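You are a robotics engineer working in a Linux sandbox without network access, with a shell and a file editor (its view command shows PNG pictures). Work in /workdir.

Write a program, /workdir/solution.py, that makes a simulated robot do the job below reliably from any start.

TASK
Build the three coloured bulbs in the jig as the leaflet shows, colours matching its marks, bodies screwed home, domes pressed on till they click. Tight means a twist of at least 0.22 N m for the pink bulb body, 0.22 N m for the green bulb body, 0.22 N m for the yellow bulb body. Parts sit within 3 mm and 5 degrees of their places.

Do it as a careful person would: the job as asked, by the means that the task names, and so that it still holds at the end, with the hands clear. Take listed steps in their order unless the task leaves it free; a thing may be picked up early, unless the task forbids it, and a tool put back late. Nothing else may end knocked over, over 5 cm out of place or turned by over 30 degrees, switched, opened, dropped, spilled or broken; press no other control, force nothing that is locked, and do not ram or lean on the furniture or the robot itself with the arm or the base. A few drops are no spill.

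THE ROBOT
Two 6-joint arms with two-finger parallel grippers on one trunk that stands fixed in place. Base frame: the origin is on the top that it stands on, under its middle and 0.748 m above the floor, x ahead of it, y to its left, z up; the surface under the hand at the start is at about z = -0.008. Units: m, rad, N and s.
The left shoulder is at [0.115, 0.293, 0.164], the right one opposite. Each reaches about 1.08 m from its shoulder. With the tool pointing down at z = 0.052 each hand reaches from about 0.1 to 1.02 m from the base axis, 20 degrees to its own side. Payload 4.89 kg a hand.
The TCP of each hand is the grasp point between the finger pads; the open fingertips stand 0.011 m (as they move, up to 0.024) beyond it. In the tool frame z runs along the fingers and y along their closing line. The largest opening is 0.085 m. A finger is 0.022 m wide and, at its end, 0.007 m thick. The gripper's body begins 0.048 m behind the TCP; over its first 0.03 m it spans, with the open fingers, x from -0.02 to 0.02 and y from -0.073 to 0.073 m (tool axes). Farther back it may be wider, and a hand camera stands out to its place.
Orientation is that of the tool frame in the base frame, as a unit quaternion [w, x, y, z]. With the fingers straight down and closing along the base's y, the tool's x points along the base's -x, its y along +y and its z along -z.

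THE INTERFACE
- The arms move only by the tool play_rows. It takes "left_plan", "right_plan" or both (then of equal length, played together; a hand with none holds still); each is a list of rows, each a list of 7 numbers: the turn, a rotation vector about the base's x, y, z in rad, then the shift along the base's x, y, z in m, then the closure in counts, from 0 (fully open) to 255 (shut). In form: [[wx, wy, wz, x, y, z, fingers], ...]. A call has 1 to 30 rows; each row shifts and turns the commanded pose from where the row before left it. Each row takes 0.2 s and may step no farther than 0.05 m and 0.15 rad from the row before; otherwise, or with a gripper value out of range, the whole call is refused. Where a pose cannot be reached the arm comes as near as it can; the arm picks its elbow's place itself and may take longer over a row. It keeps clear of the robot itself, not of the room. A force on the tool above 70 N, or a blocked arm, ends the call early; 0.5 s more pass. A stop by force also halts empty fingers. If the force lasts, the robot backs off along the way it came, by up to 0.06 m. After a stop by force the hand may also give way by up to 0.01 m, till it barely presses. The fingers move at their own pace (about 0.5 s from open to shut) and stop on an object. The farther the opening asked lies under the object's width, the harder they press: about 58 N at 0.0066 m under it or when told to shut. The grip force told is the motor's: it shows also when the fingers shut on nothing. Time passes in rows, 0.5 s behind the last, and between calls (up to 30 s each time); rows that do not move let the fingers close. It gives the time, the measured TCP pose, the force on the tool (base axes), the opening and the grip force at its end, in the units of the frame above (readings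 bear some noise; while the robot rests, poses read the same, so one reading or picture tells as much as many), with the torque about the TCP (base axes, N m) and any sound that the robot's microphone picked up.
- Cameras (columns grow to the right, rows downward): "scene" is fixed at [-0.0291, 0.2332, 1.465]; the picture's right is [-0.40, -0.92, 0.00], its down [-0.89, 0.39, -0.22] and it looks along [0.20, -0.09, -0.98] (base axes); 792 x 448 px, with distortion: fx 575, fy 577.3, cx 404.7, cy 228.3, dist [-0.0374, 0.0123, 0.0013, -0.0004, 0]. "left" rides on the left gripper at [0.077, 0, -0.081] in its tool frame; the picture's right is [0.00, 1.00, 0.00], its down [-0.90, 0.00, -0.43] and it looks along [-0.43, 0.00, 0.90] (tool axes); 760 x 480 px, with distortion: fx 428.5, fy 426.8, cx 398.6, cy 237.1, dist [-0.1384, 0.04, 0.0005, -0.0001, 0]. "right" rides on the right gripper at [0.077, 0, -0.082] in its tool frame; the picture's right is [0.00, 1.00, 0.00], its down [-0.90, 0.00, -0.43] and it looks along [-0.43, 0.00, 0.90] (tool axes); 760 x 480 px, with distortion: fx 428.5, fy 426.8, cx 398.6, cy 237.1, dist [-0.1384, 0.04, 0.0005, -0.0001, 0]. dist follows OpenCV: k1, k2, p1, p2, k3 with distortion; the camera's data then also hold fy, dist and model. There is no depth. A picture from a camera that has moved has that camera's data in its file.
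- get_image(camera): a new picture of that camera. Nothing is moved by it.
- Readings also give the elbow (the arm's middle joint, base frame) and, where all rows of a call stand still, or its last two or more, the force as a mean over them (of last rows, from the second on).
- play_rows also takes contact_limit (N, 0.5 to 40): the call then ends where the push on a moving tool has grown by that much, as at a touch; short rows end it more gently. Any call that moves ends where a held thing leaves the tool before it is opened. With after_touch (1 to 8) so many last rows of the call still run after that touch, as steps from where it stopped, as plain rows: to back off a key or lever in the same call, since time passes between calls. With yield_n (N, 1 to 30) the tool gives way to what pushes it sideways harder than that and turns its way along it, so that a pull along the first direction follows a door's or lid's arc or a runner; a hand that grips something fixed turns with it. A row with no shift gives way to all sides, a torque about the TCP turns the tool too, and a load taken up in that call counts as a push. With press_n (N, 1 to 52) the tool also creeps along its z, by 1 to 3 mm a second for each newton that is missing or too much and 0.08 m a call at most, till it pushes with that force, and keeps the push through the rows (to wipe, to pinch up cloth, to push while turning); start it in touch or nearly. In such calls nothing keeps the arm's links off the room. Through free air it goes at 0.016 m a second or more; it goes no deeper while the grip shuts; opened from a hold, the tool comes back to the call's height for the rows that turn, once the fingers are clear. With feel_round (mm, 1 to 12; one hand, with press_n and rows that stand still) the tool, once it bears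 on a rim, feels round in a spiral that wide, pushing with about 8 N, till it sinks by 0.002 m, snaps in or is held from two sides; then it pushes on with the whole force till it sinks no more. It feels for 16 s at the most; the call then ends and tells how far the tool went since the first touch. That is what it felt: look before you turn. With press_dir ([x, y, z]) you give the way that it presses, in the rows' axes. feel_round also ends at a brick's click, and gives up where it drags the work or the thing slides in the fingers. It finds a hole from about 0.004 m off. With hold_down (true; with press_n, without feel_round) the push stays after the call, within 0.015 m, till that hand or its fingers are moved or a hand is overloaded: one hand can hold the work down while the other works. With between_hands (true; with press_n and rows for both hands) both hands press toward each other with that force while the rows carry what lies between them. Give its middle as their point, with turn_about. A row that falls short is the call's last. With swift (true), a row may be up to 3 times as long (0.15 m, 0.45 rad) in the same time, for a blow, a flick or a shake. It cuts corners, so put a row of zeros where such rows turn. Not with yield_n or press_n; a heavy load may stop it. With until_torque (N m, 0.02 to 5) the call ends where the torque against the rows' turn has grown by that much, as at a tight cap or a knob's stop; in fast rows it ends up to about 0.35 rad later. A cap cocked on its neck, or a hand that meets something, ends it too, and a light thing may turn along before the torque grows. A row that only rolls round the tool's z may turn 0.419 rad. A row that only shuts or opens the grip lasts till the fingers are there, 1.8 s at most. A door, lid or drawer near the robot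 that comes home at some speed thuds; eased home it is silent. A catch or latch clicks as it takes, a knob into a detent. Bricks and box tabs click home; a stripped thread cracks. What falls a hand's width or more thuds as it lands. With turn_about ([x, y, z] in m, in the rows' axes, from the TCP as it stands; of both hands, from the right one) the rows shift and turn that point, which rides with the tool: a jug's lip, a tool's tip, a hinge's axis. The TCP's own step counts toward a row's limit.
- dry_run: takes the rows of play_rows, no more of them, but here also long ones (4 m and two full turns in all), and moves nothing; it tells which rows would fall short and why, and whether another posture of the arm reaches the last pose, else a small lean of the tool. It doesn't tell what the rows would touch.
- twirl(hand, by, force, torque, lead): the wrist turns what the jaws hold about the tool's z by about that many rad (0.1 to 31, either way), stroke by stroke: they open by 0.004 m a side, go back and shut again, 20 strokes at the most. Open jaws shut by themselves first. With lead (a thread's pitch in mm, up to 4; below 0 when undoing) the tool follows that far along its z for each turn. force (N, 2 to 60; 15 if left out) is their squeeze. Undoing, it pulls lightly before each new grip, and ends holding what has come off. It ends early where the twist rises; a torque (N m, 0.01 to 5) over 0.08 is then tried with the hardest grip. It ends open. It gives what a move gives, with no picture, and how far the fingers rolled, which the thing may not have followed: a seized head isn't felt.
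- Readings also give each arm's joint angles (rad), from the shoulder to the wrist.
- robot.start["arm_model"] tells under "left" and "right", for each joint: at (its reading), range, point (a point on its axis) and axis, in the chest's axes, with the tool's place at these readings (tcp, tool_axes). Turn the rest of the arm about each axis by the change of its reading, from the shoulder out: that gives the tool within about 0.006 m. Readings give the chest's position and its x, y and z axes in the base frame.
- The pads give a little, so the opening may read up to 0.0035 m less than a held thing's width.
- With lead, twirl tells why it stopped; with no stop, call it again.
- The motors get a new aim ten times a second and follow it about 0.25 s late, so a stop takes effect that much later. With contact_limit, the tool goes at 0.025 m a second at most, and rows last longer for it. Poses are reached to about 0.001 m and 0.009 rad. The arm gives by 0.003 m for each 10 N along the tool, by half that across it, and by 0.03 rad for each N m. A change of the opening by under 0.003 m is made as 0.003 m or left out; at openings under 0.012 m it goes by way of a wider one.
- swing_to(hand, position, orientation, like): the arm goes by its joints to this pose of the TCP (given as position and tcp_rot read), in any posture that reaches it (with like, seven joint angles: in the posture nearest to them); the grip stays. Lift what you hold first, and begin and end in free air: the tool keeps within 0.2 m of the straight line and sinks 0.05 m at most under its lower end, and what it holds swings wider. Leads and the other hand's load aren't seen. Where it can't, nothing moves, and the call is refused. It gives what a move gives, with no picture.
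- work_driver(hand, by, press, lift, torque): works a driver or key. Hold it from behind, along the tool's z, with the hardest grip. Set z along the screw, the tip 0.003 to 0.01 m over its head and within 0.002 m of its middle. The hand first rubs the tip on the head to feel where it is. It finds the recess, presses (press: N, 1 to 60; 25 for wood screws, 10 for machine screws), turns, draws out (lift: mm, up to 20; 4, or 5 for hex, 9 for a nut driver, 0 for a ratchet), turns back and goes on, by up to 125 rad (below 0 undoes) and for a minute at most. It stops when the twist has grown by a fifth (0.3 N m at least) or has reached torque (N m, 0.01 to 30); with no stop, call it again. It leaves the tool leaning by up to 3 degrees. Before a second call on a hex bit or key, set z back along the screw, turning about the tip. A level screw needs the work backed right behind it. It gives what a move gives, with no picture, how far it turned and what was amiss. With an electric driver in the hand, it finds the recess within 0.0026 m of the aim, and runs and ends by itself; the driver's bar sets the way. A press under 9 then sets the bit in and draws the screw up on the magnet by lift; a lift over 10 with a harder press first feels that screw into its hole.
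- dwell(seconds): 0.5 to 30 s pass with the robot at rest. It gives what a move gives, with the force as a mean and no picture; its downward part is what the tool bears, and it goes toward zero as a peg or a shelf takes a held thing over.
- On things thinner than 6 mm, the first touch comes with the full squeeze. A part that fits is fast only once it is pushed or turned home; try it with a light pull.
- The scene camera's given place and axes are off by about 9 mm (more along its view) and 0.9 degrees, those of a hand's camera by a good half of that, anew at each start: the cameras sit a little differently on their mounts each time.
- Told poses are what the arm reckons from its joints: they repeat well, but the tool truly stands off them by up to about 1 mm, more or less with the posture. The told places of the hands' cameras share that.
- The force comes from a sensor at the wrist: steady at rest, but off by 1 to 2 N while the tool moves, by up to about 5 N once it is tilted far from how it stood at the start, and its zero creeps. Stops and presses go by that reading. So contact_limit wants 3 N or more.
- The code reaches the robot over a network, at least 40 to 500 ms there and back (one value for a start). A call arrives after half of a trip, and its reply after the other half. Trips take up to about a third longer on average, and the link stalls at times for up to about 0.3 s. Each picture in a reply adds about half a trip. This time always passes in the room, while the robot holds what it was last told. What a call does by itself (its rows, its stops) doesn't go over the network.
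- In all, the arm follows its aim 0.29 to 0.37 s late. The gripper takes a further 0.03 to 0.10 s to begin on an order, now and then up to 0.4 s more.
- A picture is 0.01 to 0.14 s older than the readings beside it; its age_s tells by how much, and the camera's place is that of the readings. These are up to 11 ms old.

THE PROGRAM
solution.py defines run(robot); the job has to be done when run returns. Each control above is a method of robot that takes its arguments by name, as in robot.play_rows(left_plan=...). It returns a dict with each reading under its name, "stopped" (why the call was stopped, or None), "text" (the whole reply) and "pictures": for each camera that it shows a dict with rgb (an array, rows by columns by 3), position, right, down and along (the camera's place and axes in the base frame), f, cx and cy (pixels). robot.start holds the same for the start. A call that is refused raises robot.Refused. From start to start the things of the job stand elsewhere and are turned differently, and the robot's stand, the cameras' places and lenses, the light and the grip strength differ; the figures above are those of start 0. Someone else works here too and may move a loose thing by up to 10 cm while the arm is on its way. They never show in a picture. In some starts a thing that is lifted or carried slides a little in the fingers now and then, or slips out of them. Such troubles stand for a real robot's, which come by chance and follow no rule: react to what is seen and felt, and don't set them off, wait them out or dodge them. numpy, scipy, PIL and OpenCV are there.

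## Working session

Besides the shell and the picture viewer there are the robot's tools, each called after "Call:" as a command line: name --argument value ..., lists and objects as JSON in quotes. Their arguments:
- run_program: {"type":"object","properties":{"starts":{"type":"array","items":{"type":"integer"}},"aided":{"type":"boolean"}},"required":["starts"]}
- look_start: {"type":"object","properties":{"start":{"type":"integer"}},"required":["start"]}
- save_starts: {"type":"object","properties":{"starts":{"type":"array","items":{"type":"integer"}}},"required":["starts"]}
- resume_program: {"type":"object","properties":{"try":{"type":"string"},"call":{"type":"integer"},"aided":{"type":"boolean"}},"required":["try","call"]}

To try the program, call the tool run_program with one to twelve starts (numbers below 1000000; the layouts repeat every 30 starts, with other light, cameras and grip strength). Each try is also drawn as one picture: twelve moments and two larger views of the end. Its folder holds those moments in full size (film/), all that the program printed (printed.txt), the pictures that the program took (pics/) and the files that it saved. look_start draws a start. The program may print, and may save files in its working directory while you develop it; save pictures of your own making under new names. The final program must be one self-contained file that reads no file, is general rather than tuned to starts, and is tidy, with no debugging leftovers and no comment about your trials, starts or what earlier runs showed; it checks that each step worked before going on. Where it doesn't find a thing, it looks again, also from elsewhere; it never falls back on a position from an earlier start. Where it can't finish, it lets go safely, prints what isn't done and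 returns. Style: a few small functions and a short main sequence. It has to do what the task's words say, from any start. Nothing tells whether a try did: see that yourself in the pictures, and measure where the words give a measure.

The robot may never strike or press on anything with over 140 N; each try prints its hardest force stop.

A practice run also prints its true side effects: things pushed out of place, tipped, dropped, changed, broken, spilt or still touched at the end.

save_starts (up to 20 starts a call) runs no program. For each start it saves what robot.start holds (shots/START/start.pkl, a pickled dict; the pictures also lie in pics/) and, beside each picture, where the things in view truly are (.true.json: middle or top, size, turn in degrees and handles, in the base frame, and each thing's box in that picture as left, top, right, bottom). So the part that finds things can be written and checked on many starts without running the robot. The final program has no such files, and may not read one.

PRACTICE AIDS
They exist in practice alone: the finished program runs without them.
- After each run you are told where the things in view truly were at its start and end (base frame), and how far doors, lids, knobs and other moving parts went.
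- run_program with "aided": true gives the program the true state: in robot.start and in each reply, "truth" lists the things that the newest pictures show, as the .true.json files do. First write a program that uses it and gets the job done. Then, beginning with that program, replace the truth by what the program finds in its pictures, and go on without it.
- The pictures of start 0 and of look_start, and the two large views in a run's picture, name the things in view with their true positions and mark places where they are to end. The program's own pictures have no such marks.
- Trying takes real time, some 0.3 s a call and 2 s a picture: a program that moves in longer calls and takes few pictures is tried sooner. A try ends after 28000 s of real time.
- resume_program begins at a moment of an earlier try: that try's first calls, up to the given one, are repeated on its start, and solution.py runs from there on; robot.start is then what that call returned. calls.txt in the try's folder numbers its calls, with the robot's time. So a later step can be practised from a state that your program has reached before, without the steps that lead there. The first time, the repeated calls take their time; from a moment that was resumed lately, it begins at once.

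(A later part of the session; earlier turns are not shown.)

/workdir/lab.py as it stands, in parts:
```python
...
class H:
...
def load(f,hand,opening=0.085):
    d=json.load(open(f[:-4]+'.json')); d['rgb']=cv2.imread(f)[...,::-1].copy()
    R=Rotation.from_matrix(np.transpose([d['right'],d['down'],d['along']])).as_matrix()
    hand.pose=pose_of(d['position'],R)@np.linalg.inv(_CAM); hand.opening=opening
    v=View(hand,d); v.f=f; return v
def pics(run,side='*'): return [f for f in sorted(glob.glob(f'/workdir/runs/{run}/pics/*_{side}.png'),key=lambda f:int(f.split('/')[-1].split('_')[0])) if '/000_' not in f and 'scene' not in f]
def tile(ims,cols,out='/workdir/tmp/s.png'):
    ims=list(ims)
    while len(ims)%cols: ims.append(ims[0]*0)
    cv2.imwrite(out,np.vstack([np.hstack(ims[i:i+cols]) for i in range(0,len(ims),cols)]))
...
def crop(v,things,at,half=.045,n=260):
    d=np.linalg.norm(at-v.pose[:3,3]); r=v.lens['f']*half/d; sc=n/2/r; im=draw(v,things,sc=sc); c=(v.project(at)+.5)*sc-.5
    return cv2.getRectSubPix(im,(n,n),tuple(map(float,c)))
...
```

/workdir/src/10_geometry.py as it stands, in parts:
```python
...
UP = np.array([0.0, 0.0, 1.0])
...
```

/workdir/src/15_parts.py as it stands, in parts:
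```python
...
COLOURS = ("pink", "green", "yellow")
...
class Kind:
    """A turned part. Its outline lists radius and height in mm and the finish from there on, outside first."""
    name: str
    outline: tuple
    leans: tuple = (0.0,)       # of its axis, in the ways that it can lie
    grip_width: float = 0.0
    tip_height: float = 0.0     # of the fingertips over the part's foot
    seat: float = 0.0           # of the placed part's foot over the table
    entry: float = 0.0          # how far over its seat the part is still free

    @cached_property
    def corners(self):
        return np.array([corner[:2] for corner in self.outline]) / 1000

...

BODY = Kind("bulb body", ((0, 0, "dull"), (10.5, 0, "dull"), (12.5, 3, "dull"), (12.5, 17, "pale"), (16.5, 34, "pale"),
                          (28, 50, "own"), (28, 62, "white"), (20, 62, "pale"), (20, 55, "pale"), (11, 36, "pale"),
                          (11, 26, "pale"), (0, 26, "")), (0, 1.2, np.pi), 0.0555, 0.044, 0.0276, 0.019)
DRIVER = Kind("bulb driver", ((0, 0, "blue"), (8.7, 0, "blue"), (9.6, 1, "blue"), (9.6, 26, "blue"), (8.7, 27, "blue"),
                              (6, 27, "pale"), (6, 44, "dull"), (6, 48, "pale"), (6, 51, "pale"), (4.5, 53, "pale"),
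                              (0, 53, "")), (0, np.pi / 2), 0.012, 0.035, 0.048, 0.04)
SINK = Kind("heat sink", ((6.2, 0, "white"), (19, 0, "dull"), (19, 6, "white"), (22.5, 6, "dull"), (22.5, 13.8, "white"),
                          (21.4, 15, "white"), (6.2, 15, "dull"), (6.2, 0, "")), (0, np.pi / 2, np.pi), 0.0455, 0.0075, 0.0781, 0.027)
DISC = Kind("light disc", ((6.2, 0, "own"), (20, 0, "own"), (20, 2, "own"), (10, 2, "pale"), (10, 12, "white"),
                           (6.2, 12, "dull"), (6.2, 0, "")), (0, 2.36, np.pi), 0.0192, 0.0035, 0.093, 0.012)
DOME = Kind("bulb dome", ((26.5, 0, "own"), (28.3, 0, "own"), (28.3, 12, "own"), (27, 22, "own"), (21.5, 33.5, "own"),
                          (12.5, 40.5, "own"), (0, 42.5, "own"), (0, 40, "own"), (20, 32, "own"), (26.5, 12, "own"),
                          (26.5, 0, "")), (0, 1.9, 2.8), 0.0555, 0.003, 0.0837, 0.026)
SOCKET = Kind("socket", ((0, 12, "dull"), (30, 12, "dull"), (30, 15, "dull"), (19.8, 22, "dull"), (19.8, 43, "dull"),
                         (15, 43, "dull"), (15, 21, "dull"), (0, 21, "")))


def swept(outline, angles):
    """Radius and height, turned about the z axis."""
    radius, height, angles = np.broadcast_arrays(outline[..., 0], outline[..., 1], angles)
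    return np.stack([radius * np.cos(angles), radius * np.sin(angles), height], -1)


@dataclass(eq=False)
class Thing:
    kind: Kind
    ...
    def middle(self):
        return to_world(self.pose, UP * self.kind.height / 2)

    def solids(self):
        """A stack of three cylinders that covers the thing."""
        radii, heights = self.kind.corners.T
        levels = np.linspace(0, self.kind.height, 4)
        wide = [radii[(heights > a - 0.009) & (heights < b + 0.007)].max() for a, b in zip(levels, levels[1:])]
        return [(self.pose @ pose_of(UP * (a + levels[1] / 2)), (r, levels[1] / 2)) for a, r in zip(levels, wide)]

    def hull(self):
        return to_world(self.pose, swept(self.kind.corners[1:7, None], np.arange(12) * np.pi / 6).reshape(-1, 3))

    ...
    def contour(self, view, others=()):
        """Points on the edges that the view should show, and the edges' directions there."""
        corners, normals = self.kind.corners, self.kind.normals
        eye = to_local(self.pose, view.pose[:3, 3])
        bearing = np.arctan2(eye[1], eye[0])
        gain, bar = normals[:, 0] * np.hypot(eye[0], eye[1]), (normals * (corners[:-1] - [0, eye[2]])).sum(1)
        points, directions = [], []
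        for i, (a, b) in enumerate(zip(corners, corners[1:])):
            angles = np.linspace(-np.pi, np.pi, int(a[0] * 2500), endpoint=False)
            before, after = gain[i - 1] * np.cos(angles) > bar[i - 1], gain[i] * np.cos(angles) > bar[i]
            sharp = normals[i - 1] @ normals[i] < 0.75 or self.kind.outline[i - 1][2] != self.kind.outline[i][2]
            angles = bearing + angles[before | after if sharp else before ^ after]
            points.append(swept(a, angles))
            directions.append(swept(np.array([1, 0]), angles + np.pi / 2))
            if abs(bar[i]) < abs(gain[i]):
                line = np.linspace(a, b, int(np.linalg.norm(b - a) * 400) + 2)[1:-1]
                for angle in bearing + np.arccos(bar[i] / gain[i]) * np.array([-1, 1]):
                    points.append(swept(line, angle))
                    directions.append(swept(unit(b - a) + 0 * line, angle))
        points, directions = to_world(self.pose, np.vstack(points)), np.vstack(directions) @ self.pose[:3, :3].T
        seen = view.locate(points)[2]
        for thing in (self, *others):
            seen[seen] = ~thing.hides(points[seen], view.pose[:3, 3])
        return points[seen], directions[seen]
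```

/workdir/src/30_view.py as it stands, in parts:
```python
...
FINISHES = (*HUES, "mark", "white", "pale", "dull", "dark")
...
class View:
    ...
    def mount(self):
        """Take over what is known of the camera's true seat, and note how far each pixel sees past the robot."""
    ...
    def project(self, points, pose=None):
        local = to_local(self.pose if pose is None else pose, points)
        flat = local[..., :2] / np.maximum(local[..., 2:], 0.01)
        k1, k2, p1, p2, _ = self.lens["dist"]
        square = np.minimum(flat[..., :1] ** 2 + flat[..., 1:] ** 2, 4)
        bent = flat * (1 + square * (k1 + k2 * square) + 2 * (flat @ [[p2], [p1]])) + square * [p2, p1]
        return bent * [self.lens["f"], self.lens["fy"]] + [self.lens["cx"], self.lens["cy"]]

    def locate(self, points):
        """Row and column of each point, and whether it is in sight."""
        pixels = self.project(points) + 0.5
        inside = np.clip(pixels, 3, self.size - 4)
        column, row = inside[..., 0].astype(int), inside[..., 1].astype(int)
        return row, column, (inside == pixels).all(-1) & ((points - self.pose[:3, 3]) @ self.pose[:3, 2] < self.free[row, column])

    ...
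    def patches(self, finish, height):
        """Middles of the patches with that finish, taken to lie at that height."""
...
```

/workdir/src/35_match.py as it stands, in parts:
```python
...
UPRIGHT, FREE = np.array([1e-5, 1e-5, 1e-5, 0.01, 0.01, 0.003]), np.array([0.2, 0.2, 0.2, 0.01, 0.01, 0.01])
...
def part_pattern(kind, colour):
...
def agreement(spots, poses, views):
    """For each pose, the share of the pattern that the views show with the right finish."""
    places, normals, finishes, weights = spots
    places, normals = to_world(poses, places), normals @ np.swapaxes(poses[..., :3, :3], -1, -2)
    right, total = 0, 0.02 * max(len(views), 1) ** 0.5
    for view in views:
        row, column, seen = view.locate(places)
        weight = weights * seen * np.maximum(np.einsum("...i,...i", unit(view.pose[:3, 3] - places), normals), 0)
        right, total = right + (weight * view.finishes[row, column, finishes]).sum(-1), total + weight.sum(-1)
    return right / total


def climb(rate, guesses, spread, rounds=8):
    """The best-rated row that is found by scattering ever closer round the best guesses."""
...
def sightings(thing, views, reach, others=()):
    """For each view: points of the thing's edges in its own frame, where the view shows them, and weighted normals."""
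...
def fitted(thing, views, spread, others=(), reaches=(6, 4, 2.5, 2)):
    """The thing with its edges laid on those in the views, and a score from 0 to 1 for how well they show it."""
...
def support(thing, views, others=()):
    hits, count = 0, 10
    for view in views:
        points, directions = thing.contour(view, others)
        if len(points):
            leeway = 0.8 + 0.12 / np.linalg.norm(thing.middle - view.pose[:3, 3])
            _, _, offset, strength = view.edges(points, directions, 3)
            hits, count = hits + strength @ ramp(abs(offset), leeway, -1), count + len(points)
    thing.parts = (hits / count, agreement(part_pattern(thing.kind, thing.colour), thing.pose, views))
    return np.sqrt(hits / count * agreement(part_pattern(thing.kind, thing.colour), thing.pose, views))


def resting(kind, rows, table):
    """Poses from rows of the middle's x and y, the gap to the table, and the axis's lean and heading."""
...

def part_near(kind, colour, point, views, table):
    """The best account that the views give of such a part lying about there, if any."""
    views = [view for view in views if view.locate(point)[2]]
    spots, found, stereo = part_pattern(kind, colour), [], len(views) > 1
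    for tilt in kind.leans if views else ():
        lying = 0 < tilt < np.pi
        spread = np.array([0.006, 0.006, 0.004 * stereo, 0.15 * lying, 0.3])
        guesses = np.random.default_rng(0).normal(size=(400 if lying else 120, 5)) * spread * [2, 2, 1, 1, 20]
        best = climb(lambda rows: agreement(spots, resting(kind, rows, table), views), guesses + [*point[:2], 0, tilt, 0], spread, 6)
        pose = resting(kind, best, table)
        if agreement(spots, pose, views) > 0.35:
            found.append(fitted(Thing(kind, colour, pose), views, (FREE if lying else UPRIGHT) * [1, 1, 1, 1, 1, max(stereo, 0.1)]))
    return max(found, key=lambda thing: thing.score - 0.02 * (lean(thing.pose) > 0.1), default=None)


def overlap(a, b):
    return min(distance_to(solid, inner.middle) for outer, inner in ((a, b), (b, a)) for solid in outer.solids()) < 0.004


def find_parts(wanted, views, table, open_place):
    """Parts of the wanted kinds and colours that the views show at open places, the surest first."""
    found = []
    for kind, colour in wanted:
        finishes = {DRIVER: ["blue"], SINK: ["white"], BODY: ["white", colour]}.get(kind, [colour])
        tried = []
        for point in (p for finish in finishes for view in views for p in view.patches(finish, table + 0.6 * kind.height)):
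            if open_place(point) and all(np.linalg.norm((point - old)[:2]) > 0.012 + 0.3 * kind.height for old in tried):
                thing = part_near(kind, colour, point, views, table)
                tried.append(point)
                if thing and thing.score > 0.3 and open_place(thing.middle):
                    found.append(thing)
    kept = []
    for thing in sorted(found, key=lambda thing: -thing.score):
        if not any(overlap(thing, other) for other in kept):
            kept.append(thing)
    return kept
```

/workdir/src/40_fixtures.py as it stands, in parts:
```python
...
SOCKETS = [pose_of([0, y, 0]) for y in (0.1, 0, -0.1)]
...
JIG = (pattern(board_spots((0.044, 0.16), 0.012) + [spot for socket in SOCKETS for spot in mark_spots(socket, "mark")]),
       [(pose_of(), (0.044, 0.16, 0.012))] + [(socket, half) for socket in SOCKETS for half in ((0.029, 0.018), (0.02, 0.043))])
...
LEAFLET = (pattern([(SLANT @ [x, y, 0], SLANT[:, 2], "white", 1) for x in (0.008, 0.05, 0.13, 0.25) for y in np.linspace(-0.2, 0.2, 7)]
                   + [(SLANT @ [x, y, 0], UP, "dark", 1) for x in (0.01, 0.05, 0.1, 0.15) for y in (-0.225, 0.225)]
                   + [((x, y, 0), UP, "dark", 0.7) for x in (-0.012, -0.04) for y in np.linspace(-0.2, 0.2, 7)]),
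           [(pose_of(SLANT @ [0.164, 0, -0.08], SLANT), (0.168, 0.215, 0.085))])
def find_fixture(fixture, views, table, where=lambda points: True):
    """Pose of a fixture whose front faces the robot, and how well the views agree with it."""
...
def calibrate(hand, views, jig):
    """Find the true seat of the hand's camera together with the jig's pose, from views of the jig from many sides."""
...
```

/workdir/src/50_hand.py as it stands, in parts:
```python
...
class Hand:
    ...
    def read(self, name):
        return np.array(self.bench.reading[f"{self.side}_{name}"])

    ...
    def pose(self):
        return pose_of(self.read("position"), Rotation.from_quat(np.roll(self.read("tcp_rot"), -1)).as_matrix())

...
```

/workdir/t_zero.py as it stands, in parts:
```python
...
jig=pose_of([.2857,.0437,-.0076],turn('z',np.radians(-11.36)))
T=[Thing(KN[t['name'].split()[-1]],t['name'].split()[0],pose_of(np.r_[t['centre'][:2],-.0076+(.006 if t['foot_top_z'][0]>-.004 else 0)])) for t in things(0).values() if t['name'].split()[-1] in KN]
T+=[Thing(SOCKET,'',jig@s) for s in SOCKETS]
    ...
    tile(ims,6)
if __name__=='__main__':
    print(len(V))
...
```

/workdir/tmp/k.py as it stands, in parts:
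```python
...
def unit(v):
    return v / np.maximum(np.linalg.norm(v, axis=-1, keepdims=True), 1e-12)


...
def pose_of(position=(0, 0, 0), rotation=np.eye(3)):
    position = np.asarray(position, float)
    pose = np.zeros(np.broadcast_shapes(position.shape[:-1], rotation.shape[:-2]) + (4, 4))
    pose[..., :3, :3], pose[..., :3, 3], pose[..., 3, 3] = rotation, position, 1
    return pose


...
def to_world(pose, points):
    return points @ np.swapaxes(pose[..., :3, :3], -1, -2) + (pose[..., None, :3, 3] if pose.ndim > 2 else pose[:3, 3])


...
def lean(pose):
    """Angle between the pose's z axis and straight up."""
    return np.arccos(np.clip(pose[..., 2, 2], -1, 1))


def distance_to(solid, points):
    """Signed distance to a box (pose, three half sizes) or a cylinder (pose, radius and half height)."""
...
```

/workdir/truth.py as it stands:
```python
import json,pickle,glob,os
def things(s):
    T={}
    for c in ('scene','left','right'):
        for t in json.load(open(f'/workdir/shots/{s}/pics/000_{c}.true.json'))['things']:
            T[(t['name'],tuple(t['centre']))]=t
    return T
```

Call:
run_program --starts '[4,9,20,15]' --aided true

```text
start 4: the program ran to its end; ended at 345 s after 124 calls; force stops 0; side effects: none; picture: runs/013_start4/film.png
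truly, at the start (base frame, m): bulb driver middle [0.149, 0.073, 0.018], turned -175.0 degrees; heat sink middle [0.398, 0.247, -0.001], turned -134.0 degrees; pink light disc middle [0.095, -0.056, -0.003], turned 117.0 degrees; bulb driver middle [0.196, 0.226, 0.018], turned -175.0 degrees; heat sink middle [0.233, 0.291, -0.001], turned -58.0 degrees; green light disc middle [0.004, -0.196, -0.003], turned 109.0 degrees; bulb driver middle [0.379, 0.171, 0.018], turned -128.0 degrees; yellow light disc middle [0.097, -0.288, -0.003], turned 39.0 degrees; pink bulb body middle [0.128, 0.144, 0.022], turned 106.0 degrees; pink bulb dome middle [0.537, -0.216, 0.012], turned -171.0 degrees; green bulb body middle [0.312, -0.082, 0.016], turned -97.0 degrees; green bulb dome middle [0.231, -0.172, 0.012], turned 55.0 degrees; yellow bulb body middle [0.443, -0.106, 0.022], turned 18.0 degrees; yellow bulb dome middle [0.398, -0.239, 0.012], turned -76.0 degrees; leaflet middle [0.651, 0.048, 0.124], turned -97.0 degrees
truly, at the end (base frame, m): bulb driver middle [0.149, 0.073, 0.018], turned -175.0 degrees; heat sink middle [0.398, 0.247, -0.001], turned -134.0 degrees; pink light disc middle [0.095, -0.056, -0.003], turned 117.0 degrees; bulb driver middle [0.196, 0.226, 0.018], turned -175.0 degrees; heat sink middle [0.233, 0.291, -0.001], turned -58.0 degrees; green light disc middle [0.004, -0.196, -0.003], turned 109.0 degrees; bulb driver middle [0.379, 0.171, 0.018], turned -128.0 degrees; heat sink middle [0.296, 0.453, -0.001], turned -93.0 degrees; pink bulb body middle [0.128, 0.144, 0.022], turned 106.0 degrees; pink bulb dome middle [0.537, -0.216, 0.012], turned -171.0 degrees; green bulb body middle [0.312, -0.082, 0.016], turned -97.0 degrees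; green bulb dome middle [0.231, -0.172, 0.012], turned 55.0 degrees; yellow bulb body middle [0.443, -0.106, 0.022], turned 18.0 degrees; yellow bulb dome middle [0.398, -0.239, 0.012], turned -76.0 degrees; flex spool middle [0.574, -0.589, 0.021], turned -60.0 degrees; leaflet middle [0.651, 0.048, 0.124], turned -97.0 degrees
left 14 8 [-0.0046 -0.0082  0.0069 -0.0015  0.0015  0.003 ] [ 0.2754  0.0594 -0.009 ] 0.37 141.0
right 14 7 [ 0.002   0.0019 -0.0129  0.0034  0.0065 -0.0058] [ 0.2758  0.0588 -0.0091] 0.4 274.4

start 9: the program ran to its end; ended at 245 s after 112 calls; force stops 0; side effects: none; picture: runs/013_start9/film.png
truly, at the start (base frame, m): bulb driver middle [0.258, -0.2, 0.019], turned -90.0 degrees; heat sink middle [0.139, -0.031, 0.0], turned 101.0 degrees; pink light disc middle [0.431, -0.478, -0.002], turned 12.0 degrees; bulb driver middle [0.463, 0.269, 0.019], turned 75.0 degrees; heat sink middle [0.128, 0.227, 0.0], turned 165.0 degrees; green light disc middle [0.239, -0.147, -0.002], turned 30.0 degrees; bulb driver middle [0.423, 0.373, 0.019], turned 150.0 degrees; heat sink middle [0.347, 0.201, 0.0], turned -165.0 degrees; yellow light disc middle [0.535, -0.266, -0.002], turned 32.0 degrees; pink bulb body middle [0.414, -0.338, 0.023], turned 156.0 degrees; pink bulb dome middle [0.578, -0.437, 0.013], turned -118.0 degrees; green bulb body middle [0.388, -0.093, 0.016], turned 95.0 degrees; green bulb dome middle [0.2, -0.287, 0.013], turned 136.0 degrees; yellow bulb body middle [0.279, 0.138, 0.023], turned -165.0 degrees; yellow bulb dome middle [0.23, -0.473, 0.013], turned -4.0 degrees; leaflet middle [0.675, -0.027, 0.125], turned -75.0 degrees
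truly, at the end (base frame, m): bulb driver middle [0.258, -0.2, 0.019], turned -90.0 degrees; heat sink middle [0.139, -0.031, 0.0], turned 101.0 degrees; pink light disc middle [0.431, -0.478, -0.002], turned 12.0 degrees; bulb driver middle [0.463, 0.269, 0.019], turned 75.0 degrees; heat sink middle [0.128, 0.227, 0.0], turned 165.0 degrees; green light disc middle [0.239, -0.147, -0.002], turned 30.0 degrees; bulb driver middle [0.423, 0.373, 0.019], turned 150.0 degrees; heat sink middle [0.347, 0.201, 0.0], turned -165.0 degrees; yellow light disc middle [0.535, -0.266, -0.002], turned 32.0 degrees; pink bulb body middle [0.414, -0.338, 0.023], turned 156.0 degrees; pink bulb dome middle [0.578, -0.437, 0.013], turned -118.0 degrees; green bulb body middle [0.388, -0.093, 0.016], turned 95.0 degrees; green bulb dome middle [0.2, -0.287, 0.013], turned 136.0 degrees; yellow bulb body middle [0.279, 0.138, 0.023], turned -165.0 degrees; yellow bulb dome middle [0.23, -0.473, 0.013], turned -4.0 degrees
left 14 7 [-0.0025 -0.0012  0.0051  0.0008  0.0021  0.0052] [ 0.3222 -0.0778 -0.0084] 0.38 111.7
right 14 8 [-0.0059 -0.0024  0.0046 -0.0001  0.0013 -0.0028] [ 0.3227 -0.0776 -0.0081] 0.52 209.4

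start 20: the program ran to its end; ended at 284 s after 123 calls; force stops 0; side effects: none; picture: runs/013_start20/film.png
truly, at the start (base frame, m): bulb driver middle [0.247, 0.253, 0.019], turned 177.0 degrees; heat sink middle [0.308, 0.355, 0.0], turned -33.0 degrees; pink light disc middle [-0.039, -0.174, -0.001], turned -167.0 degrees; bulb driver middle [0.472, 0.049, 0.019], turned -47.0 degrees; heat sink middle [0.344, 0.142, 0.0], turned 20.0 degrees; green light disc middle [0.362, -0.327, -0.001], turned -157.0 degrees; bulb driver middle [0.25, 0.17, 0.019], turned 142.0 degrees; heat sink middle [0.422, 0.259, 0.0], turned -161.0 degrees; yellow light disc middle [-0.075, -0.441, -0.001], turned 180.0 degrees; pink bulb body middle [0.403, -0.251, 0.024], turned -161.0 degrees; pink bulb dome middle [0.455, -0.15, 0.014], turned 119.0 degrees; green bulb body middle [0.14, 0.054, 0.024], turned 75.0 degrees; green bulb dome middle [0.343, -0.441, 0.014], turned 32.0 degrees; yellow bulb body middle [0.158, 0.231, 0.024], turned 57.0 degrees; yellow bulb dome middle [0.254, -0.37, 0.014], turned -141.0 degrees; leaflet middle [0.644, -0.141, 0.125], turned -95.0 degrees
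truly, at the end (base frame, m): bulb driver middle [0.247, 0.253, 0.019], turned 177.0 degrees; heat sink middle [0.308, 0.355, 0.0], turned -33.0 degrees; pink light disc middle [-0.039, -0.174, -0.001], turned -167.0 degrees; bulb driver middle [0.472, 0.049, 0.019], turned -47.0 degrees; heat sink middle [0.344, 0.142, 0.0], turned 20.0 degrees; green light disc middle [0.362, -0.327, -0.001], turned -157.0 degrees; bulb driver middle [0.25, 0.17, 0.019], turned 142.0 degrees; heat sink middle [0.422, 0.259, 0.0], turned -161.0 degrees; yellow light disc middle [-0.075, -0.441, -0.001], turned 180.0 degrees; pink bulb body middle [0.403, -0.251, 0.024], turned -161.0 degrees; pink bulb dome middle [0.455, -0.15, 0.014], turned 119.0 degrees; green bulb body middle [0.14, 0.054, 0.024], turned 75.0 degrees; green bulb dome middle [0.343, -0.441, 0.014], turned 32.0 degrees; yellow bulb body middle [0.158, 0.231, 0.024], turned 57.0 degrees; yellow bulb dome middle [0.254, -0.37, 0.014], turned -141.0 degrees; leaflet middle [0.644, -0.141, 0.125], turned -95.0 degrees
left 14 7 [-0.0059 -0.0022  0.0037  0.0002 -0.0022 -0.0011] [ 0.2697 -0.0753 -0.0075] 0.4 114.7
right 14 7 [-0.004  -0.0066  0.0055 -0.0022  0.0025  0.0127] [ 0.2698 -0.0755 -0.0074] 0.42 216.5

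start 15: the program ran to its end; ended at 271 s after 119 calls; force stops 0; side effects: none; picture: runs/013_start15/film.png
truly, at the start (base frame, m): bulb driver middle [0.229, 0.153, 0.019], turned 65.0 degrees; heat sink middle [0.156, 0.029, 0.0], turned -146.0 degrees; pink light disc middle [0.36, -0.504, -0.002], turned -44.0 degrees; bulb driver middle [0.466, 0.239, 0.019], turned -167.0 degrees; heat sink middle [0.509, 0.024, 0.0], turned -85.0 degrees; green light disc middle [0.505, -0.285, -0.002], turned -89.0 degrees; heat sink middle [0.144, 0.156, 0.0], turned -49.0 degrees; yellow light disc middle [0.173, -0.253, -0.002], turned -74.0 degrees; pink bulb body middle [0.299, 0.107, 0.023], turned 133.0 degrees; pink bulb dome middle [0.374, -0.348, 0.013], turned -1.0 degrees; green bulb body middle [0.358, -0.139, 0.012], turned 6.0 degrees; green bulb dome middle [0.059, -0.247, 0.013], turned -142.0 degrees; yellow bulb body middle [0.243, 0.233, 0.023], turned 116.0 degrees; yellow bulb dome middle [0.15, -0.117, 0.013], turned 47.0 degrees; leaflet middle [0.67, -0.155, 0.125], turned -90.0 degrees
truly, at the end (base frame, m): bulb driver middle [0.229, 0.153, 0.019], turned 65.0 degrees; heat sink middle [0.156, 0.029, 0.0], turned -146.0 degrees; pink light disc middle [0.36, -0.504, -0.002], turned -44.0 degrees; bulb driver middle [0.466, 0.239, 0.019], turned -167.0 degrees; heat sink middle [0.509, 0.024, 0.0], turned -85.0 degrees; green light disc middle [0.505, -0.285, -0.002], turned -89.0 degrees; bulb driver middle [0.165, 0.296, 0.019], turned 21.0 degrees; heat sink middle [0.144, 0.156, 0.0], turned -49.0 degrees; yellow light disc middle [0.173, -0.253, -0.002], turned -74.0 degrees; pink bulb body middle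 [0.299, 0.107, 0.023], turned 133.0 degrees; pink bulb dome middle [0.374, -0.348, 0.013], turned -1.0 degrees; green bulb body middle [0.358, -0.139, 0.012], turned 6.0 degrees; green bulb dome middle [0.059, -0.247, 0.013], turned -142.0 degrees; yellow bulb body middle [0.243, 0.233, 0.023], turned 116.0 degrees; yellow bulb dome middle [0.15, -0.117, 0.013], turned 47.0 degrees; leaflet middle [0.67, -0.155, 0.125], turned -90.0 degrees
left 14 7 [ 0.0016 -0.0017 -0.0026  0.005   0.0015  0.0039] [ 0.2804 -0.0869 -0.0077] 0.41 114.4
right 14 8 [-0.0066  0.0041 -0.0013  0.0024 -0.0019  0.0015] [ 0.2796 -0.086  -0.0075] 0.37 215.5
```

```bash
cd /workdir
cat > t_ba.py <<'E'
from lab import *
KN={'body':BODY,'driver':DRIVER,'sink':SINK,'disc':DISC,'dome':DOME,'socket':SOCKET}
def dataset(n):
    log,TT=pickle.load(open(f'runs/013_start{n}/log.pkl','rb')); hs={'left':H('left'),'right':H('right')}
    V=[]
    for f,(tag,side) in zip(pics(f'013_start{n}'),log): v=load(f,hs[side]); v.tag=tag; V.append(v)
    jig=find_fixture(JIG,V[:14],-.005)[0]
    for h in hs.values():
        h.jig,h.m=calibrate(h,[v for v in V if v.hand is h and v.tag=='cal'],jig)
    for v in V: v.mount()
    return V,hs,TT
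def groups():
    G=[]
    for n in (4,9,20,15):
        V,hs,TT=dataset(n)
        for h in hs.values():
            print(n,h.jig[:3,3],round(h.m,2),end=';')
            W=[v for v in V if v.hand is h and v.tag!='survey']
            T=[Thing(KN[t['name'].split()[-1]],t['name'].split()[0],pose_of(np.r_[t['centre'][:2],h.jig[2,3]])) for t in TT if t['name'].split()[-1] in KN and t['tilt']==0 and t['foot_top_z'][0]<h.jig[2,3]+.001]
            for t in T+[Thing(SOCKET,'',h.jig@s) for s in SOCKETS]:
                U=[v for v in W if v.locate(t.hull())[2].all() and np.linalg.norm(v.pose[:3,3]-t.middle)<.33]
                if len(U)>2: G.append([fitted(t,U,UPRIGHT*[1,1,1,1,1,.01]),U])
    return G
def show(G):
    ims=[]
    for k in list(KN.values())[:5]:
        c=sorted([(np.linalg.norm(v.pose[:3,3]-t.middle)*(0.3+unit(v.pose[:3,3]-t.middle)[2]**2),id(v),id(t),v,t) for t,U in G if t.kind.name==k.name for v in U])
        for *_,v,t in (c[0],c[3],c[9]):
            half=max(k.radius,k.height/2)*1.3; ims+=[crop(v,[t],t.middle,half,260),crop(v,[],t.middle,half,260)]
    tile(ims,6)
if __name__=='__main__':
    G=groups()
    for name,k in KN.items():
        Gk=[g for g in G if g[0].kind.name==k.name]; c0=k.corners.copy(); print('\n',name,len(Gk),np.mean([g[0].parts for g in Gk],0))
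        for reach in (4,3,2,2):
            A=[];B=[]; C=k.corners
            for t,U in Gk:
                for v,P,px,nn in sightings(t,U,reach):
                    rh=np.c_[np.hypot(P[:,0],P[:,1]),P[:,2]]; d=np.diff(C,axis=0); u=np.clip(((rh[:,None]-C[:-1])*d).sum(-1)/(d**2).sum(1),0,1)
                    j=np.linalg.norm(C[:-1]+u[...,None]*d-rh[:,None],axis=2).argmin(1); u=u[np.arange(len(j)),j]
                    f=lambda Q:((v.project(to_world(t.pose,Q))-px)*nn).sum(1); b=f(P); g=np.c_[f(P+unit(P*[1,1,0])*1e-4)-b,f(P+UP*1e-4)-b]*10
                    a=np.zeros((len(j),len(C),2)); a[np.arange(len(j)),j]+=g*(1-u)[:,None]; a[np.arange(len(j)),j+1]+=g*u[:,None]; A.append(a.reshape(len(j),-1)); B.append(b)
            A=np.vstack(A); B=np.concatenate(B); x=np.zeros(A.shape[1]); off=(C-c0).ravel()*1000; pr=np.where(c0.ravel()==0,1e9,30.)
            for _ in range(8):
                Wt=A.T/(1+((B+A@x)/(reach/3))**2); x=-np.linalg.solve(Wt@A+np.diag(pr),Wt@B+pr*off)
            k=replace(k,outline=tuple((round(float(r),1),round(float(h),1),o[2]) for (r,h),o in zip(C*1000+x.reshape(-1,2),k.outline)))
            for g in Gk: g[0]=fitted(replace(g[0],kind=k),g[1],UPRIGHT*[1,1,1,1,1,.01],reaches=(3,2))
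        print(k.outline,np.mean([g[0].parts for g in Gk],0),np.median(abs(B)))
    show(G)
E
python t_ba.py
```

```text
4 [ 0.2754  0.0594 -0.009 ] 0.37;4 [ 0.2758  0.0588 -0.0091] 0.4;9 [ 0.3222 -0.0778 -0.0084] 0.38;9 [ 0.3227 -0.0776 -0.0081] 0.52;20 [ 0.2697 -0.0753 -0.0075] 0.41;20 [ 0.2698 -0.0755 -0.0074] 0.42;15 [ 0.2804 -0.0869 -0.0077] 0.41;15 [ 0.2796 -0.086  -0.0075] 0.37;
 body 6 [0.6237 0.8712]
((-0.0, 0.0, 'dull'), (10.0, 0.0, 'dull'), (12.0, 3.2, 'dull'), (12.2, 17.1, 'pale'), (16.2, 34.1, 'pale'), (27.0, 51.0, 'own'), (28.3, 61.8, 'white'), (19.7, 62.1, 'pale'), (19.3, 55.1, 'pale'), (10.5, 36.1, 'pale'), (10.4, 25.9, 'pale'), (-0.0, 26.0, '')) [0.7908 0.9167] 0.3881859704852021

 driver 16 [0.7604 0.6857]
((-0.0, 0.0, 'blue'), (8.5, 0.0, 'blue'), (9.4, 0.9, 'blue'), (9.8, 27.4, 'blue'), (9.8, 27.4, 'blue'), (6.2, 28.3, 'pale'), (6.0, 44.2, 'dull'), (6.0, 48.5, 'pale'), (6.1, 50.9, 'pale'), (4.9, 53.2, 'pale'), (-0.0, 53.0, '')) [0.872  0.6821] 0.3927326911461278

 sink 11 [0.7159 0.9366]
((6.5, 0.0, 'white'), (19.4, 0.0, 'dull'), (19.0, 6.0, 'white'), (22.6, 5.4, 'dull'), (22.6, 12.6, 'white'), (21.7, 15.0, 'white'), (6.1, 15.0, 'dull'), (5.7, 0.0, '')) [0.7731 0.9377] 0.3849448040127816

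 disc 5 [0.7659 0.6505]
((6.5, 0.0, 'own'), (19.6, 0.0, 'own'), (20.3, 2.9, 'own'), (9.4, 2.6, 'pale'), (9.8, 12.1, 'white'), (6.1, 12.1, 'dull'), (5.8, 0.0, '')) [0.8724 0.6526] 0.4083916954696192

 dome 8 [0.5395 0.9481]
((26.5, 0.0, 'own'), (27.8, 0.0, 'own'), (29.1, 12.0, 'own'), (28.0, 22.5, 'own'), (22.6, 33.8, 'own'), (12.6, 40.6, 'own'), (0.0, 42.5, 'own'), (0.0, 40.0, 'own'), (20.0, 32.0, 'own'), (26.5, 12.0, 'own'), (26.5, 0.0, '')) [0.9184 0.9483] 0.33619295060635906

 socket 24 [0.8157 0.9432]
((0.0, 12.0, 'dull'), (29.8, 12.4, 'dull'), (30.1, 13.8, 'dull'), (19.7, 22.2, 'dull'), (20.0, 42.9, 'dull'), (15.2, 43.1, 'dull'), (13.7, 21.6, 'dull'), (-0.0, 21.0, '')) [0.883  0.9438] 0.34424339234823276
```

View /workdir/tmp/s.png

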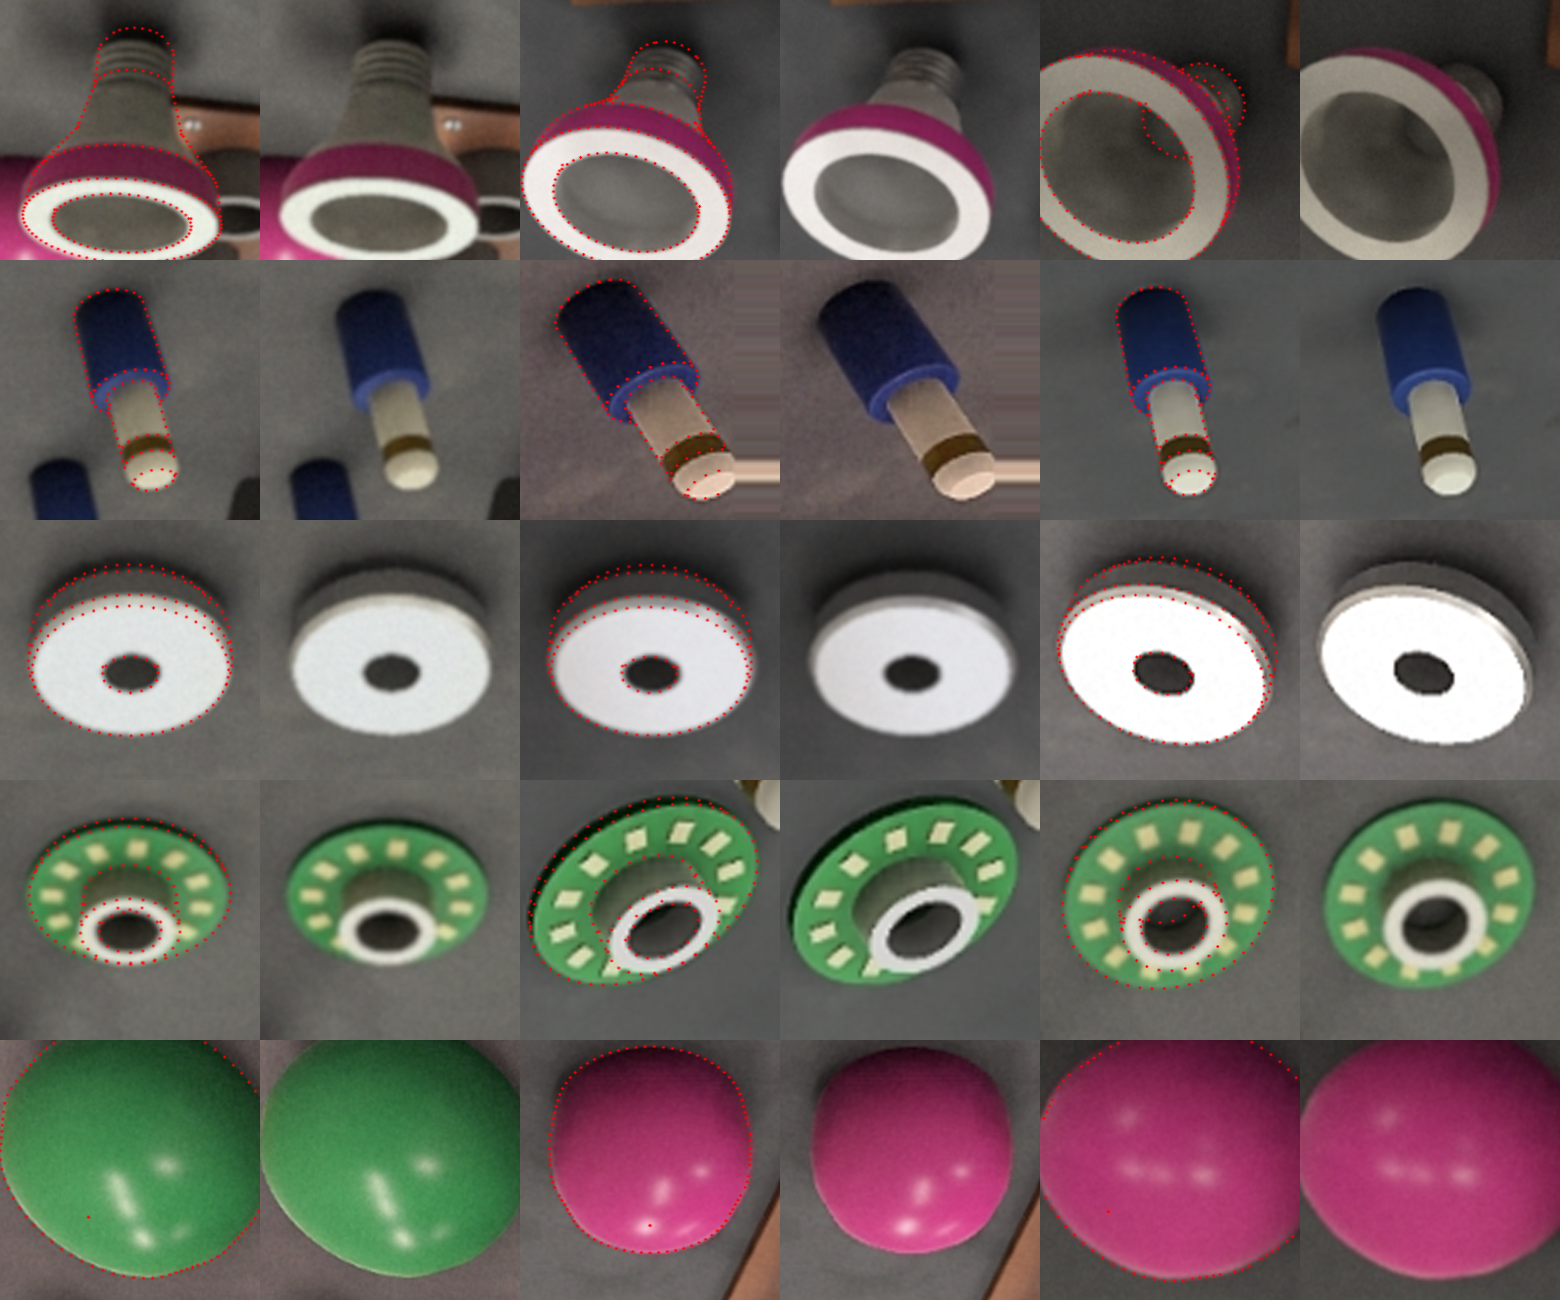

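```bash
cd /workdir && python - <<'E'
s=open('src/15_parts.py').read()
a=s.index('BODY = Kind'); b=s.index('def swept')
s=s[:a]+'''BODY = Kind("bulb body", (
    (0, 0, "dull"), (8, 0, "dull"), (12, 3.5, "dull"), (12.2, 17, "pale"), (16.2, 34, "pale"), (26.6, 50.5, "own"), (28.1, 56, "own"),
    (28.2, 62, "white"), (19.7, 62, "pale"), (19.3, 55, "pale"), (10.5, 36, "pale"), (10.5, 26, "pale"), (0, 26, "")),
    leans=(0, 1.2, np.pi), grip_width=0.0555, tip_height=0.044, seat=0.0276, entry=0.019)
DRIVER = Kind("bulb driver", (
    (0, 0, "blue"), (8.5, 0, "blue"), (9.5, 1.2, "blue"), (9.8, 27.8, "blue"), (6.1, 28, "pale"), (6, 44.2, "dull"), (6, 48.5, "pale"),
    (6.1, 51, "pale"), (4.7, 53.2, "pale"), (0, 53.2, "")),
    leans=(0, np.pi / 2), grip_width=0.012, tip_height=0.038, seat=0.048, entry=0.04)
SINK = Kind("heat sink", (
    (6.1, 0, "white"), (19.2, 0, "dull"), (19.2, 5.7, "white"), (22.6, 5.7, "dull"), (22.6, 13.2, "white"), (21.3, 15, "white"),
    (6.1, 15, "dull"), (6.1, 0, "")),
    leans=(0, np.pi / 2, np.pi), grip_width=0.0455, tip_height=0.0075, seat=0.0781, entry=0.027)
DISC = Kind("light disc", (
    (6.1, 0, "own"), (19.8, 0, "own"), (20.2, 2.8, "own"), (9.5, 2.8, "pale"), (9.8, 12, "white"), (6.1, 12, "dull"), (6.1, 0, "")),
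    leans=(0, 2.4, np.pi), grip_width=0.0192, tip_height=0.0045, seat=0.093, entry=0.012)
DOME = Kind("bulb dome", (
    (26, 0, "own"), (27.8, 0, "own"), (28.7, 6, "own"), (29, 13, "own"), (28.2, 21, "own"), (25.6, 28.5, "own"), (21.6, 34.5, "own"),
    (15, 39.3, "own"), (7, 41.8, "own"), (0, 42.3, "own"), (0, 40, "own"), (20, 32, "own"), (26.5, 12, "own"), (26, 0, "")),
    leans=(0, 1.9, 2.8), grip_width=0.0555, tip_height=0.003, seat=0.0837, entry=0.026)
SOCKET = Kind("socket", (
    (0, 12, "dark"), (30, 12, "dark"), (30, 14, "dull"), (19.8, 22.2, "dark"), (20, 43, "dull"), (15.1, 43, "dark"), (14, 21.8, "dull"),
    (0, 21.8, "")))


'''+s[b:]
s=s.replace("normals[i] < 0.75","normals[i] < 0.4").replace("            if abs(bar[i]) < abs(gain[i]):","            if abs(bar[i]) < abs(gain[i]) and a[0] + b[0] > 0:")
open('src/15_parts.py','w').write(s)
E
python t_ba.py
```

```text
4 [ 0.2754  0.0594 -0.009 ] 0.31;4 [ 0.2758  0.0588 -0.0091] 0.31;9 [ 0.3222 -0.0778 -0.0084] 0.34;9 [ 0.3227 -0.0776 -0.0079] 0.46;20 [ 0.2697 -0.0753 -0.0075] 0.36;20 [ 0.2699 -0.0755 -0.0074] 0.38;15 [ 0.2803 -0.0869 -0.0077] 0.37;15 [ 0.2796 -0.086  -0.0075] 0.3;
 body 6 [0.7743 0.9135]
((-0.0, 0.0, 'dull'), (7.8, 0.0, 'dull'), (11.6, 4.2, 'dull'), (12.2, 17.1, 'pale'), (16.1, 34.1, 'pale'), (26.9, 50.9, 'own'), (27.4, 56.1, 'own'), (28.3, 61.9, 'white'), (19.7, 62.1, 'pale'), (18.8, 55.1, 'pale'), (10.3, 36.0, 'pale'), (10.3, 26.0, 'pale'), (0.0, 26.0, '')) [0.8116 0.9352] 0.3981264010071419

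 driver 14 [0.9001 0.6593]
((-0.0, 0.0, 'blue'), (8.4, 0.0, 'blue'), (9.4, 1.0, 'blue'), (9.8, 27.6, 'blue'), (6.2, 28.5, 'pale'), (6.0, 44.3, 'dull'), (6.0, 48.6, 'pale'), (6.1, 50.9, 'pale'), (4.7, 53.2, 'pale'), (0.0, 53.2, '')) [0.903 0.672] 0.35885493806936203

 sink 11 [0.7381 0.9346]
((6.4, 0.0, 'white'), (19.6, 0.0, 'dull'), (19.2, 5.7, 'white'), (22.5, 5.2, 'dull'), (22.6, 12.4, 'white'), (21.7, 15.0, 'white'), (6.1, 14.9, 'dull'), (5.6, 0.0, '')) [0.7748 0.9364] 0.3898982033133733

 disc 5 [0.8562 0.6549]
((6.6, 0.0, 'own'), (19.6, 0.0, 'own'), (20.3, 3.1, 'own'), (9.4, 3.1, 'pale'), (9.8, 12.1, 'white'), (6.1, 12.2, 'dull'), (5.8, 0.0, '')) [0.871  0.6628] 0.38036067783831806

 dome 8 [0.9295 0.9461]
((26.0, 0.0, 'own'), (27.7, 0.0, 'own'), (28.7, 6.0, 'own'), (29.1, 13.1, 'own'), (28.2, 21.1, 'own'), (25.6, 28.5, 'own'), (22.1, 34.4, 'own'), (15.1, 39.4, 'own'), (7.0, 41.8, 'own'), (0.0, 42.3, 'own'), (0.0, 40.0, 'own'), (20.0, 32.0, 'own'), (26.5, 12.0, 'own'), (26.0, 0.0, '')) [0.9421 0.9451] 0.32328391820191704

 socket 24 [0.8646 0.9072]
((0.0, 12.0, 'dark'), (29.8, 12.4, 'dark'), (30.1, 13.7, 'dull'), (19.8, 22.3, 'dark'), (20.0, 42.9, 'dull'), (15.2, 43.1, 'dark'), (13.4, 22.4, 'dull'), (0.0, 21.8, '')) [0.8847 0.9059] 0.32387256622314237
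```

```bash
cd /workdir && python - <<'E'
s=open('src/15_parts.py').read()
s=s.replace('''(12, 3.5, "dull"), (12.2, 17, "pale"), (16.2, 34, "pale"), (26.6, 50.5, "own"), (28.1, 56, "own"),
    (28.2, 62, "white"), (19.7, 62, "pale"), (19.3, 55, "pale")''','''(11.7, 4, "dull"), (12.2, 17, "pale"), (16.1, 34, "pale"), (26.8, 50.9, "own"),
    (28.2, 62, "white"), (19.7, 62, "pale"), (19, 55, "pale")''').replace('(22.6, 5.7, "dull"), (22.6, 13.2, "white"), (21.3, 15','(22.5, 5.5, "dull"), (22.6, 12.6, "white"), (21.6, 15').replace('(19.2, 5.7','(19.2, 5.5').replace('(20.2, 2.8, "own"), (9.5, 2.8,','(20.2, 3, "own"), (9.5, 3,').replace("normals[i] < 0.4","normals[i] < 0.3")
open('src/15_parts.py','w').write(s)
s=open('src/35_match.py').read()
s=s.replace('''    thing.parts = (hits / count, agreement(part_pattern(thing.kind, thing.colour), thing.pose, views))
    return np.sqrt(hits / count * agreement(part_pattern(thing.kind, thing.colour), thing.pose, views))
''','''    return hits / count


def shows(thing, finish, views):
    """The share of the thing's faces with that finish that have it in the views."""
    places, normals, finishes, weights = part_pattern(thing.kind, thing.colour)
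    return agreement((places, normals, finishes, 10 * weights * (finishes == FINISHES.index(finish))), thing.pose, views)
''')
a=s.index("def part_near")
s=s[:a]+'''def part_near(kind, colour, point, views, table):
    """The best account that the views give of such a part lying about there."""
    views = [view for view in views if view.locate(point)[2]]
    spots, stereo, found = part_pattern(kind, colour), len(views) > 1, [Thing(kind, colour, pose_of(point))]
    for tilt in kind.leans:
        lying = 0 < tilt < np.pi
        spread = np.array([0.006, 0.006, 0.004 * stereo, 0.15 * lying, 0.3])
        guesses = np.random.default_rng(0).normal(size=(500 if lying else 150, 5)) * spread * [2, 2, 1, 1, 20]
        best = climb(lambda rows: agreement(spots, resting(kind, rows, table), views), guesses + [*point[:2], 0, tilt, 0], spread)
        thing = Thing(kind, colour, resting(kind, best, table))
        if agreement(spots, thing.pose, views) > 0.35:
            thing = fitted(thing, views, (FREE if lying else UPRIGHT) * [1, 1, 1, 1, 1, max(stereo, 0.1)])
            thing.score *= min(1, 0.2 + 1.6 * shows(thing, colour or kind.finish, views))
            found.append(thing)
    return max(found, key=lambda thing: thing.score - 0.04 * (lean(thing.pose) > 0.01))


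def overlap(a, b):
    return min(distance_to(solid, inner.middle) for outer, inner in ((a, b), (b, a)) for solid in outer.solids()) < 0.004


def find_parts(kind, colour, count, views, table, possible):
    """Up to so many parts of a kind and colour that the views show at possible places."""
    finishes = {colour or kind.finish, kind.finish or colour}
    seeds = [Thing(kind, colour, pose_of([x, y, table])) for finish in sorted(finishes) for view in views
             for x, y, _ in view.patches(finish, table + 0.6 * kind.height)]
    seeds = [seed for seed in seeds if possible(seed)]
    rating = agreement(part_pattern(kind, colour), np.reshape([seed.pose for seed in seeds], (-1, 4, 4)), views)
    found, tried = [], []
    for seed in (seeds[i] for i in np.argsort(-rating) if seeds):
        sure = [thing for thing in found if thing.score > 0.65]
        if len(sure) == count:
            break
        if not any(overlap(seed, thing) for thing in sure) and all(np.linalg.norm(seed.middle - old) > 0.02 for old in tried):
            tried.append(seed.middle)
            thing = part_near(kind, colour, seed.middle, views, table)
            if thing.score > 0.48 and possible(thing) and all(thing.score > old.score for old in found if overlap(thing, old)):
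                found = [old for old in found if not overlap(thing, old)] + [thing]
    return sorted(found, key=lambda thing: -thing.score)[:count]


'''
open('src/35_match.py','w').write(s)
s=open('src/15_parts.py').read()
s=s.replace('''    leans: tuple''','''    finish: str = ""            # by which it is spotted, besides its own colour
    leans: tuple''').replace("    leans=(0, 1.2",'    finish="white", leans=(0, 1.2').replace("    leans=(0, np.pi / 2),",'    finish="blue", leans=(0, np.pi / 2),').replace("    leans=(0, np.pi / 2, np.pi)",'    finish="white", leans=(0, np.pi / 2, np.pi)')
open('src/15_parts.py','w').write(s)
E
cat > t_find.py <<'E'
from t_ba import *
import lab
from truth import things
W=[(k,c,1) for k in (DOME,DISC,BODY) for c in COLOURS]+[(DRIVER,'',3),(SINK,'',3)]
for n in map(int,sys.argv[1:]):
    if n in (4,9,20,15): V,hs,TT=dataset(n); V=[v for v in V if v.tag in('survey','cal')]; z=hs['left'].jig[2,3]
    else:
        hs={'left':H('left'),'right':H('right')}; TT=things(n).values()
        V=[load(f,hs[f.split('_')[-1][:-4]]) for f in pics(f'012_start{n}')[:14]]
        jig=find_fixture(JIG,V,-.005)[0]
        z=np.mean([calibrate(h,[v for v in V if v.hand is h and v.locate(jig[:3,3])[2]],jig)[0][2,3] for h in hs.values()])
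        for v in V: v.mount()
    lf=find_fixture(LEAFLET,V[:14],-.005)[0]
    T=[t for t in TT if t['name'].split()[-1] in KN]; F=[]
    t0=time.time()
    for k,c,m in W: F+=find_parts(k,c,m+int(os.environ.get('X',0)),V,z,lambda t:-.15<t.middle[0]<.8 and abs(t.middle[1])<.85 and distance_to((lf@LEAFLET[1][0][0],LEAFLET[1][0][1]),t.middle)>0 and not any(overlap(t,u) for u in F))
    print(n,len(T),len(F),round(time.time()-t0),end=': ')
    for f in F:
        t=min(T,key=lambda t:np.linalg.norm(f.middle-t['centre'])); e=(f.middle-t['centre'])*1000; l=round(np.degrees(lean(f.pose)))
        print(f.kind.name[-4:],round(f.score,2),*([l,t['tilt']] if l or t['tilt'] else []),e.round() if abs(e).max()>2 else '','' if f.name==t['name'] and np.linalg.norm(e)<8 else 'XXX',end='|')
    print()
E
X=1 python t_find.py 4 9 1 2 3 > tmp/a.txt & X=1 python t_find.py 20 15 5 7 8; wait; cat tmp/a.txt
```

```text
Traceback (most recent call last):
  File "/workdir/t_find.py", line 16, in <module>
    for k,c,m in W: F+=find_parts(k,c,m+int(os.environ.get('X',0)),V,z,lambda t:-.15<t.middle[0]<.8 and abs(t.middle[1])<.85 and distance_to((lf@LEAFLET[1][0][0],LEAFLET[1][0][1]),t.middle)>0 and not any(overlap(t,u) for u in F))
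                       ~~~~~~~~~~^^^^^^^^^^^^^^^^^^^^^^^^^^^^^^^^^^^^^^^^^^^^^^^^^^^^^^^^^^^^^^^^^^^^^^^^^^^^^^^^^^^^^^^^^^^^^^^^^^^^^^^^^^^^^^^^^^^^^^^^^^^^^^^^^^^^^^^^^^^^^^^^^^^^^^^^^^^^^^^^^^^^^^^^^^^^^^^^^^^^^^^^^^^^^^^^^^^^
  File "<string>", line 509, in find_parts
  File "<string>", line 482, in part_near
  File "<string>", line 409, in climb
ValueError: operands could not be broadcast together with shapes (7,5) (70,5) 
Traceback (most recent call last):
  File "/workdir/t_find.py", line 16, in <module>
    for k,c,m in W: F+=find_parts(k,c,m+int(os.environ.get('X',0)),V,z,lambda t:-.15<t.middle[0]<.8 and abs(t.middle[1])<.85 and distance_to((lf@LEAFLET[1][0][0],LEAFLET[1][0][1]),t.middle)>0 and not any(overlap(t,u) for u in F))
                       ~~~~~~~~~~^^^^^^^^^^^^^^^^^^^^^^^^^^^^^^^^^^^^^^^^^^^^^^^^^^^^^^^^^^^^^^^^^^^^^^^^^^^^^^^^^^^^^^^^^^^^^^^^^^^^^^^^^^^^^^^^^^^^^^^^^^^^^^^^^^^^^^^^^^^^^^^^^^^^^^^^^^^^^^^^^^^^^^^^^^^^^^^^^^^^^^^^^^^^^^^^^^^^
  File "<string>", line 509, in find_parts
  File "<string>", line 482, in part_near
  File "<string>", line 409, in climb
ValueError: operands could not be broadcast together with shapes (7,5) (70,5) 
```

```bash
cd /workdir && sed -i 's/right, total = 0, 0.02/right, total = np.zeros(poses.shape[:-2]), 0.02/; s/for i in np.argsort(-rating) if seeds)/for i in np.argsort(-rating))/' src/35_match.py; export OMP_NUM_THREADS=1 OPENBLAS_NUM_THREADS=1; X=1 python t_find.py 4 9 1 2 3 > tmp/a.txt 2>&1 & X=1 python t_find.py 20 15 5 7 8 2>&1 | cut -c1-700; wait; cut -c1-700 tmp/a.txt
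```

```text
Still running in the background as job /tmp/bash_jobs.1000/46ed9221badc (pid 2940).
```

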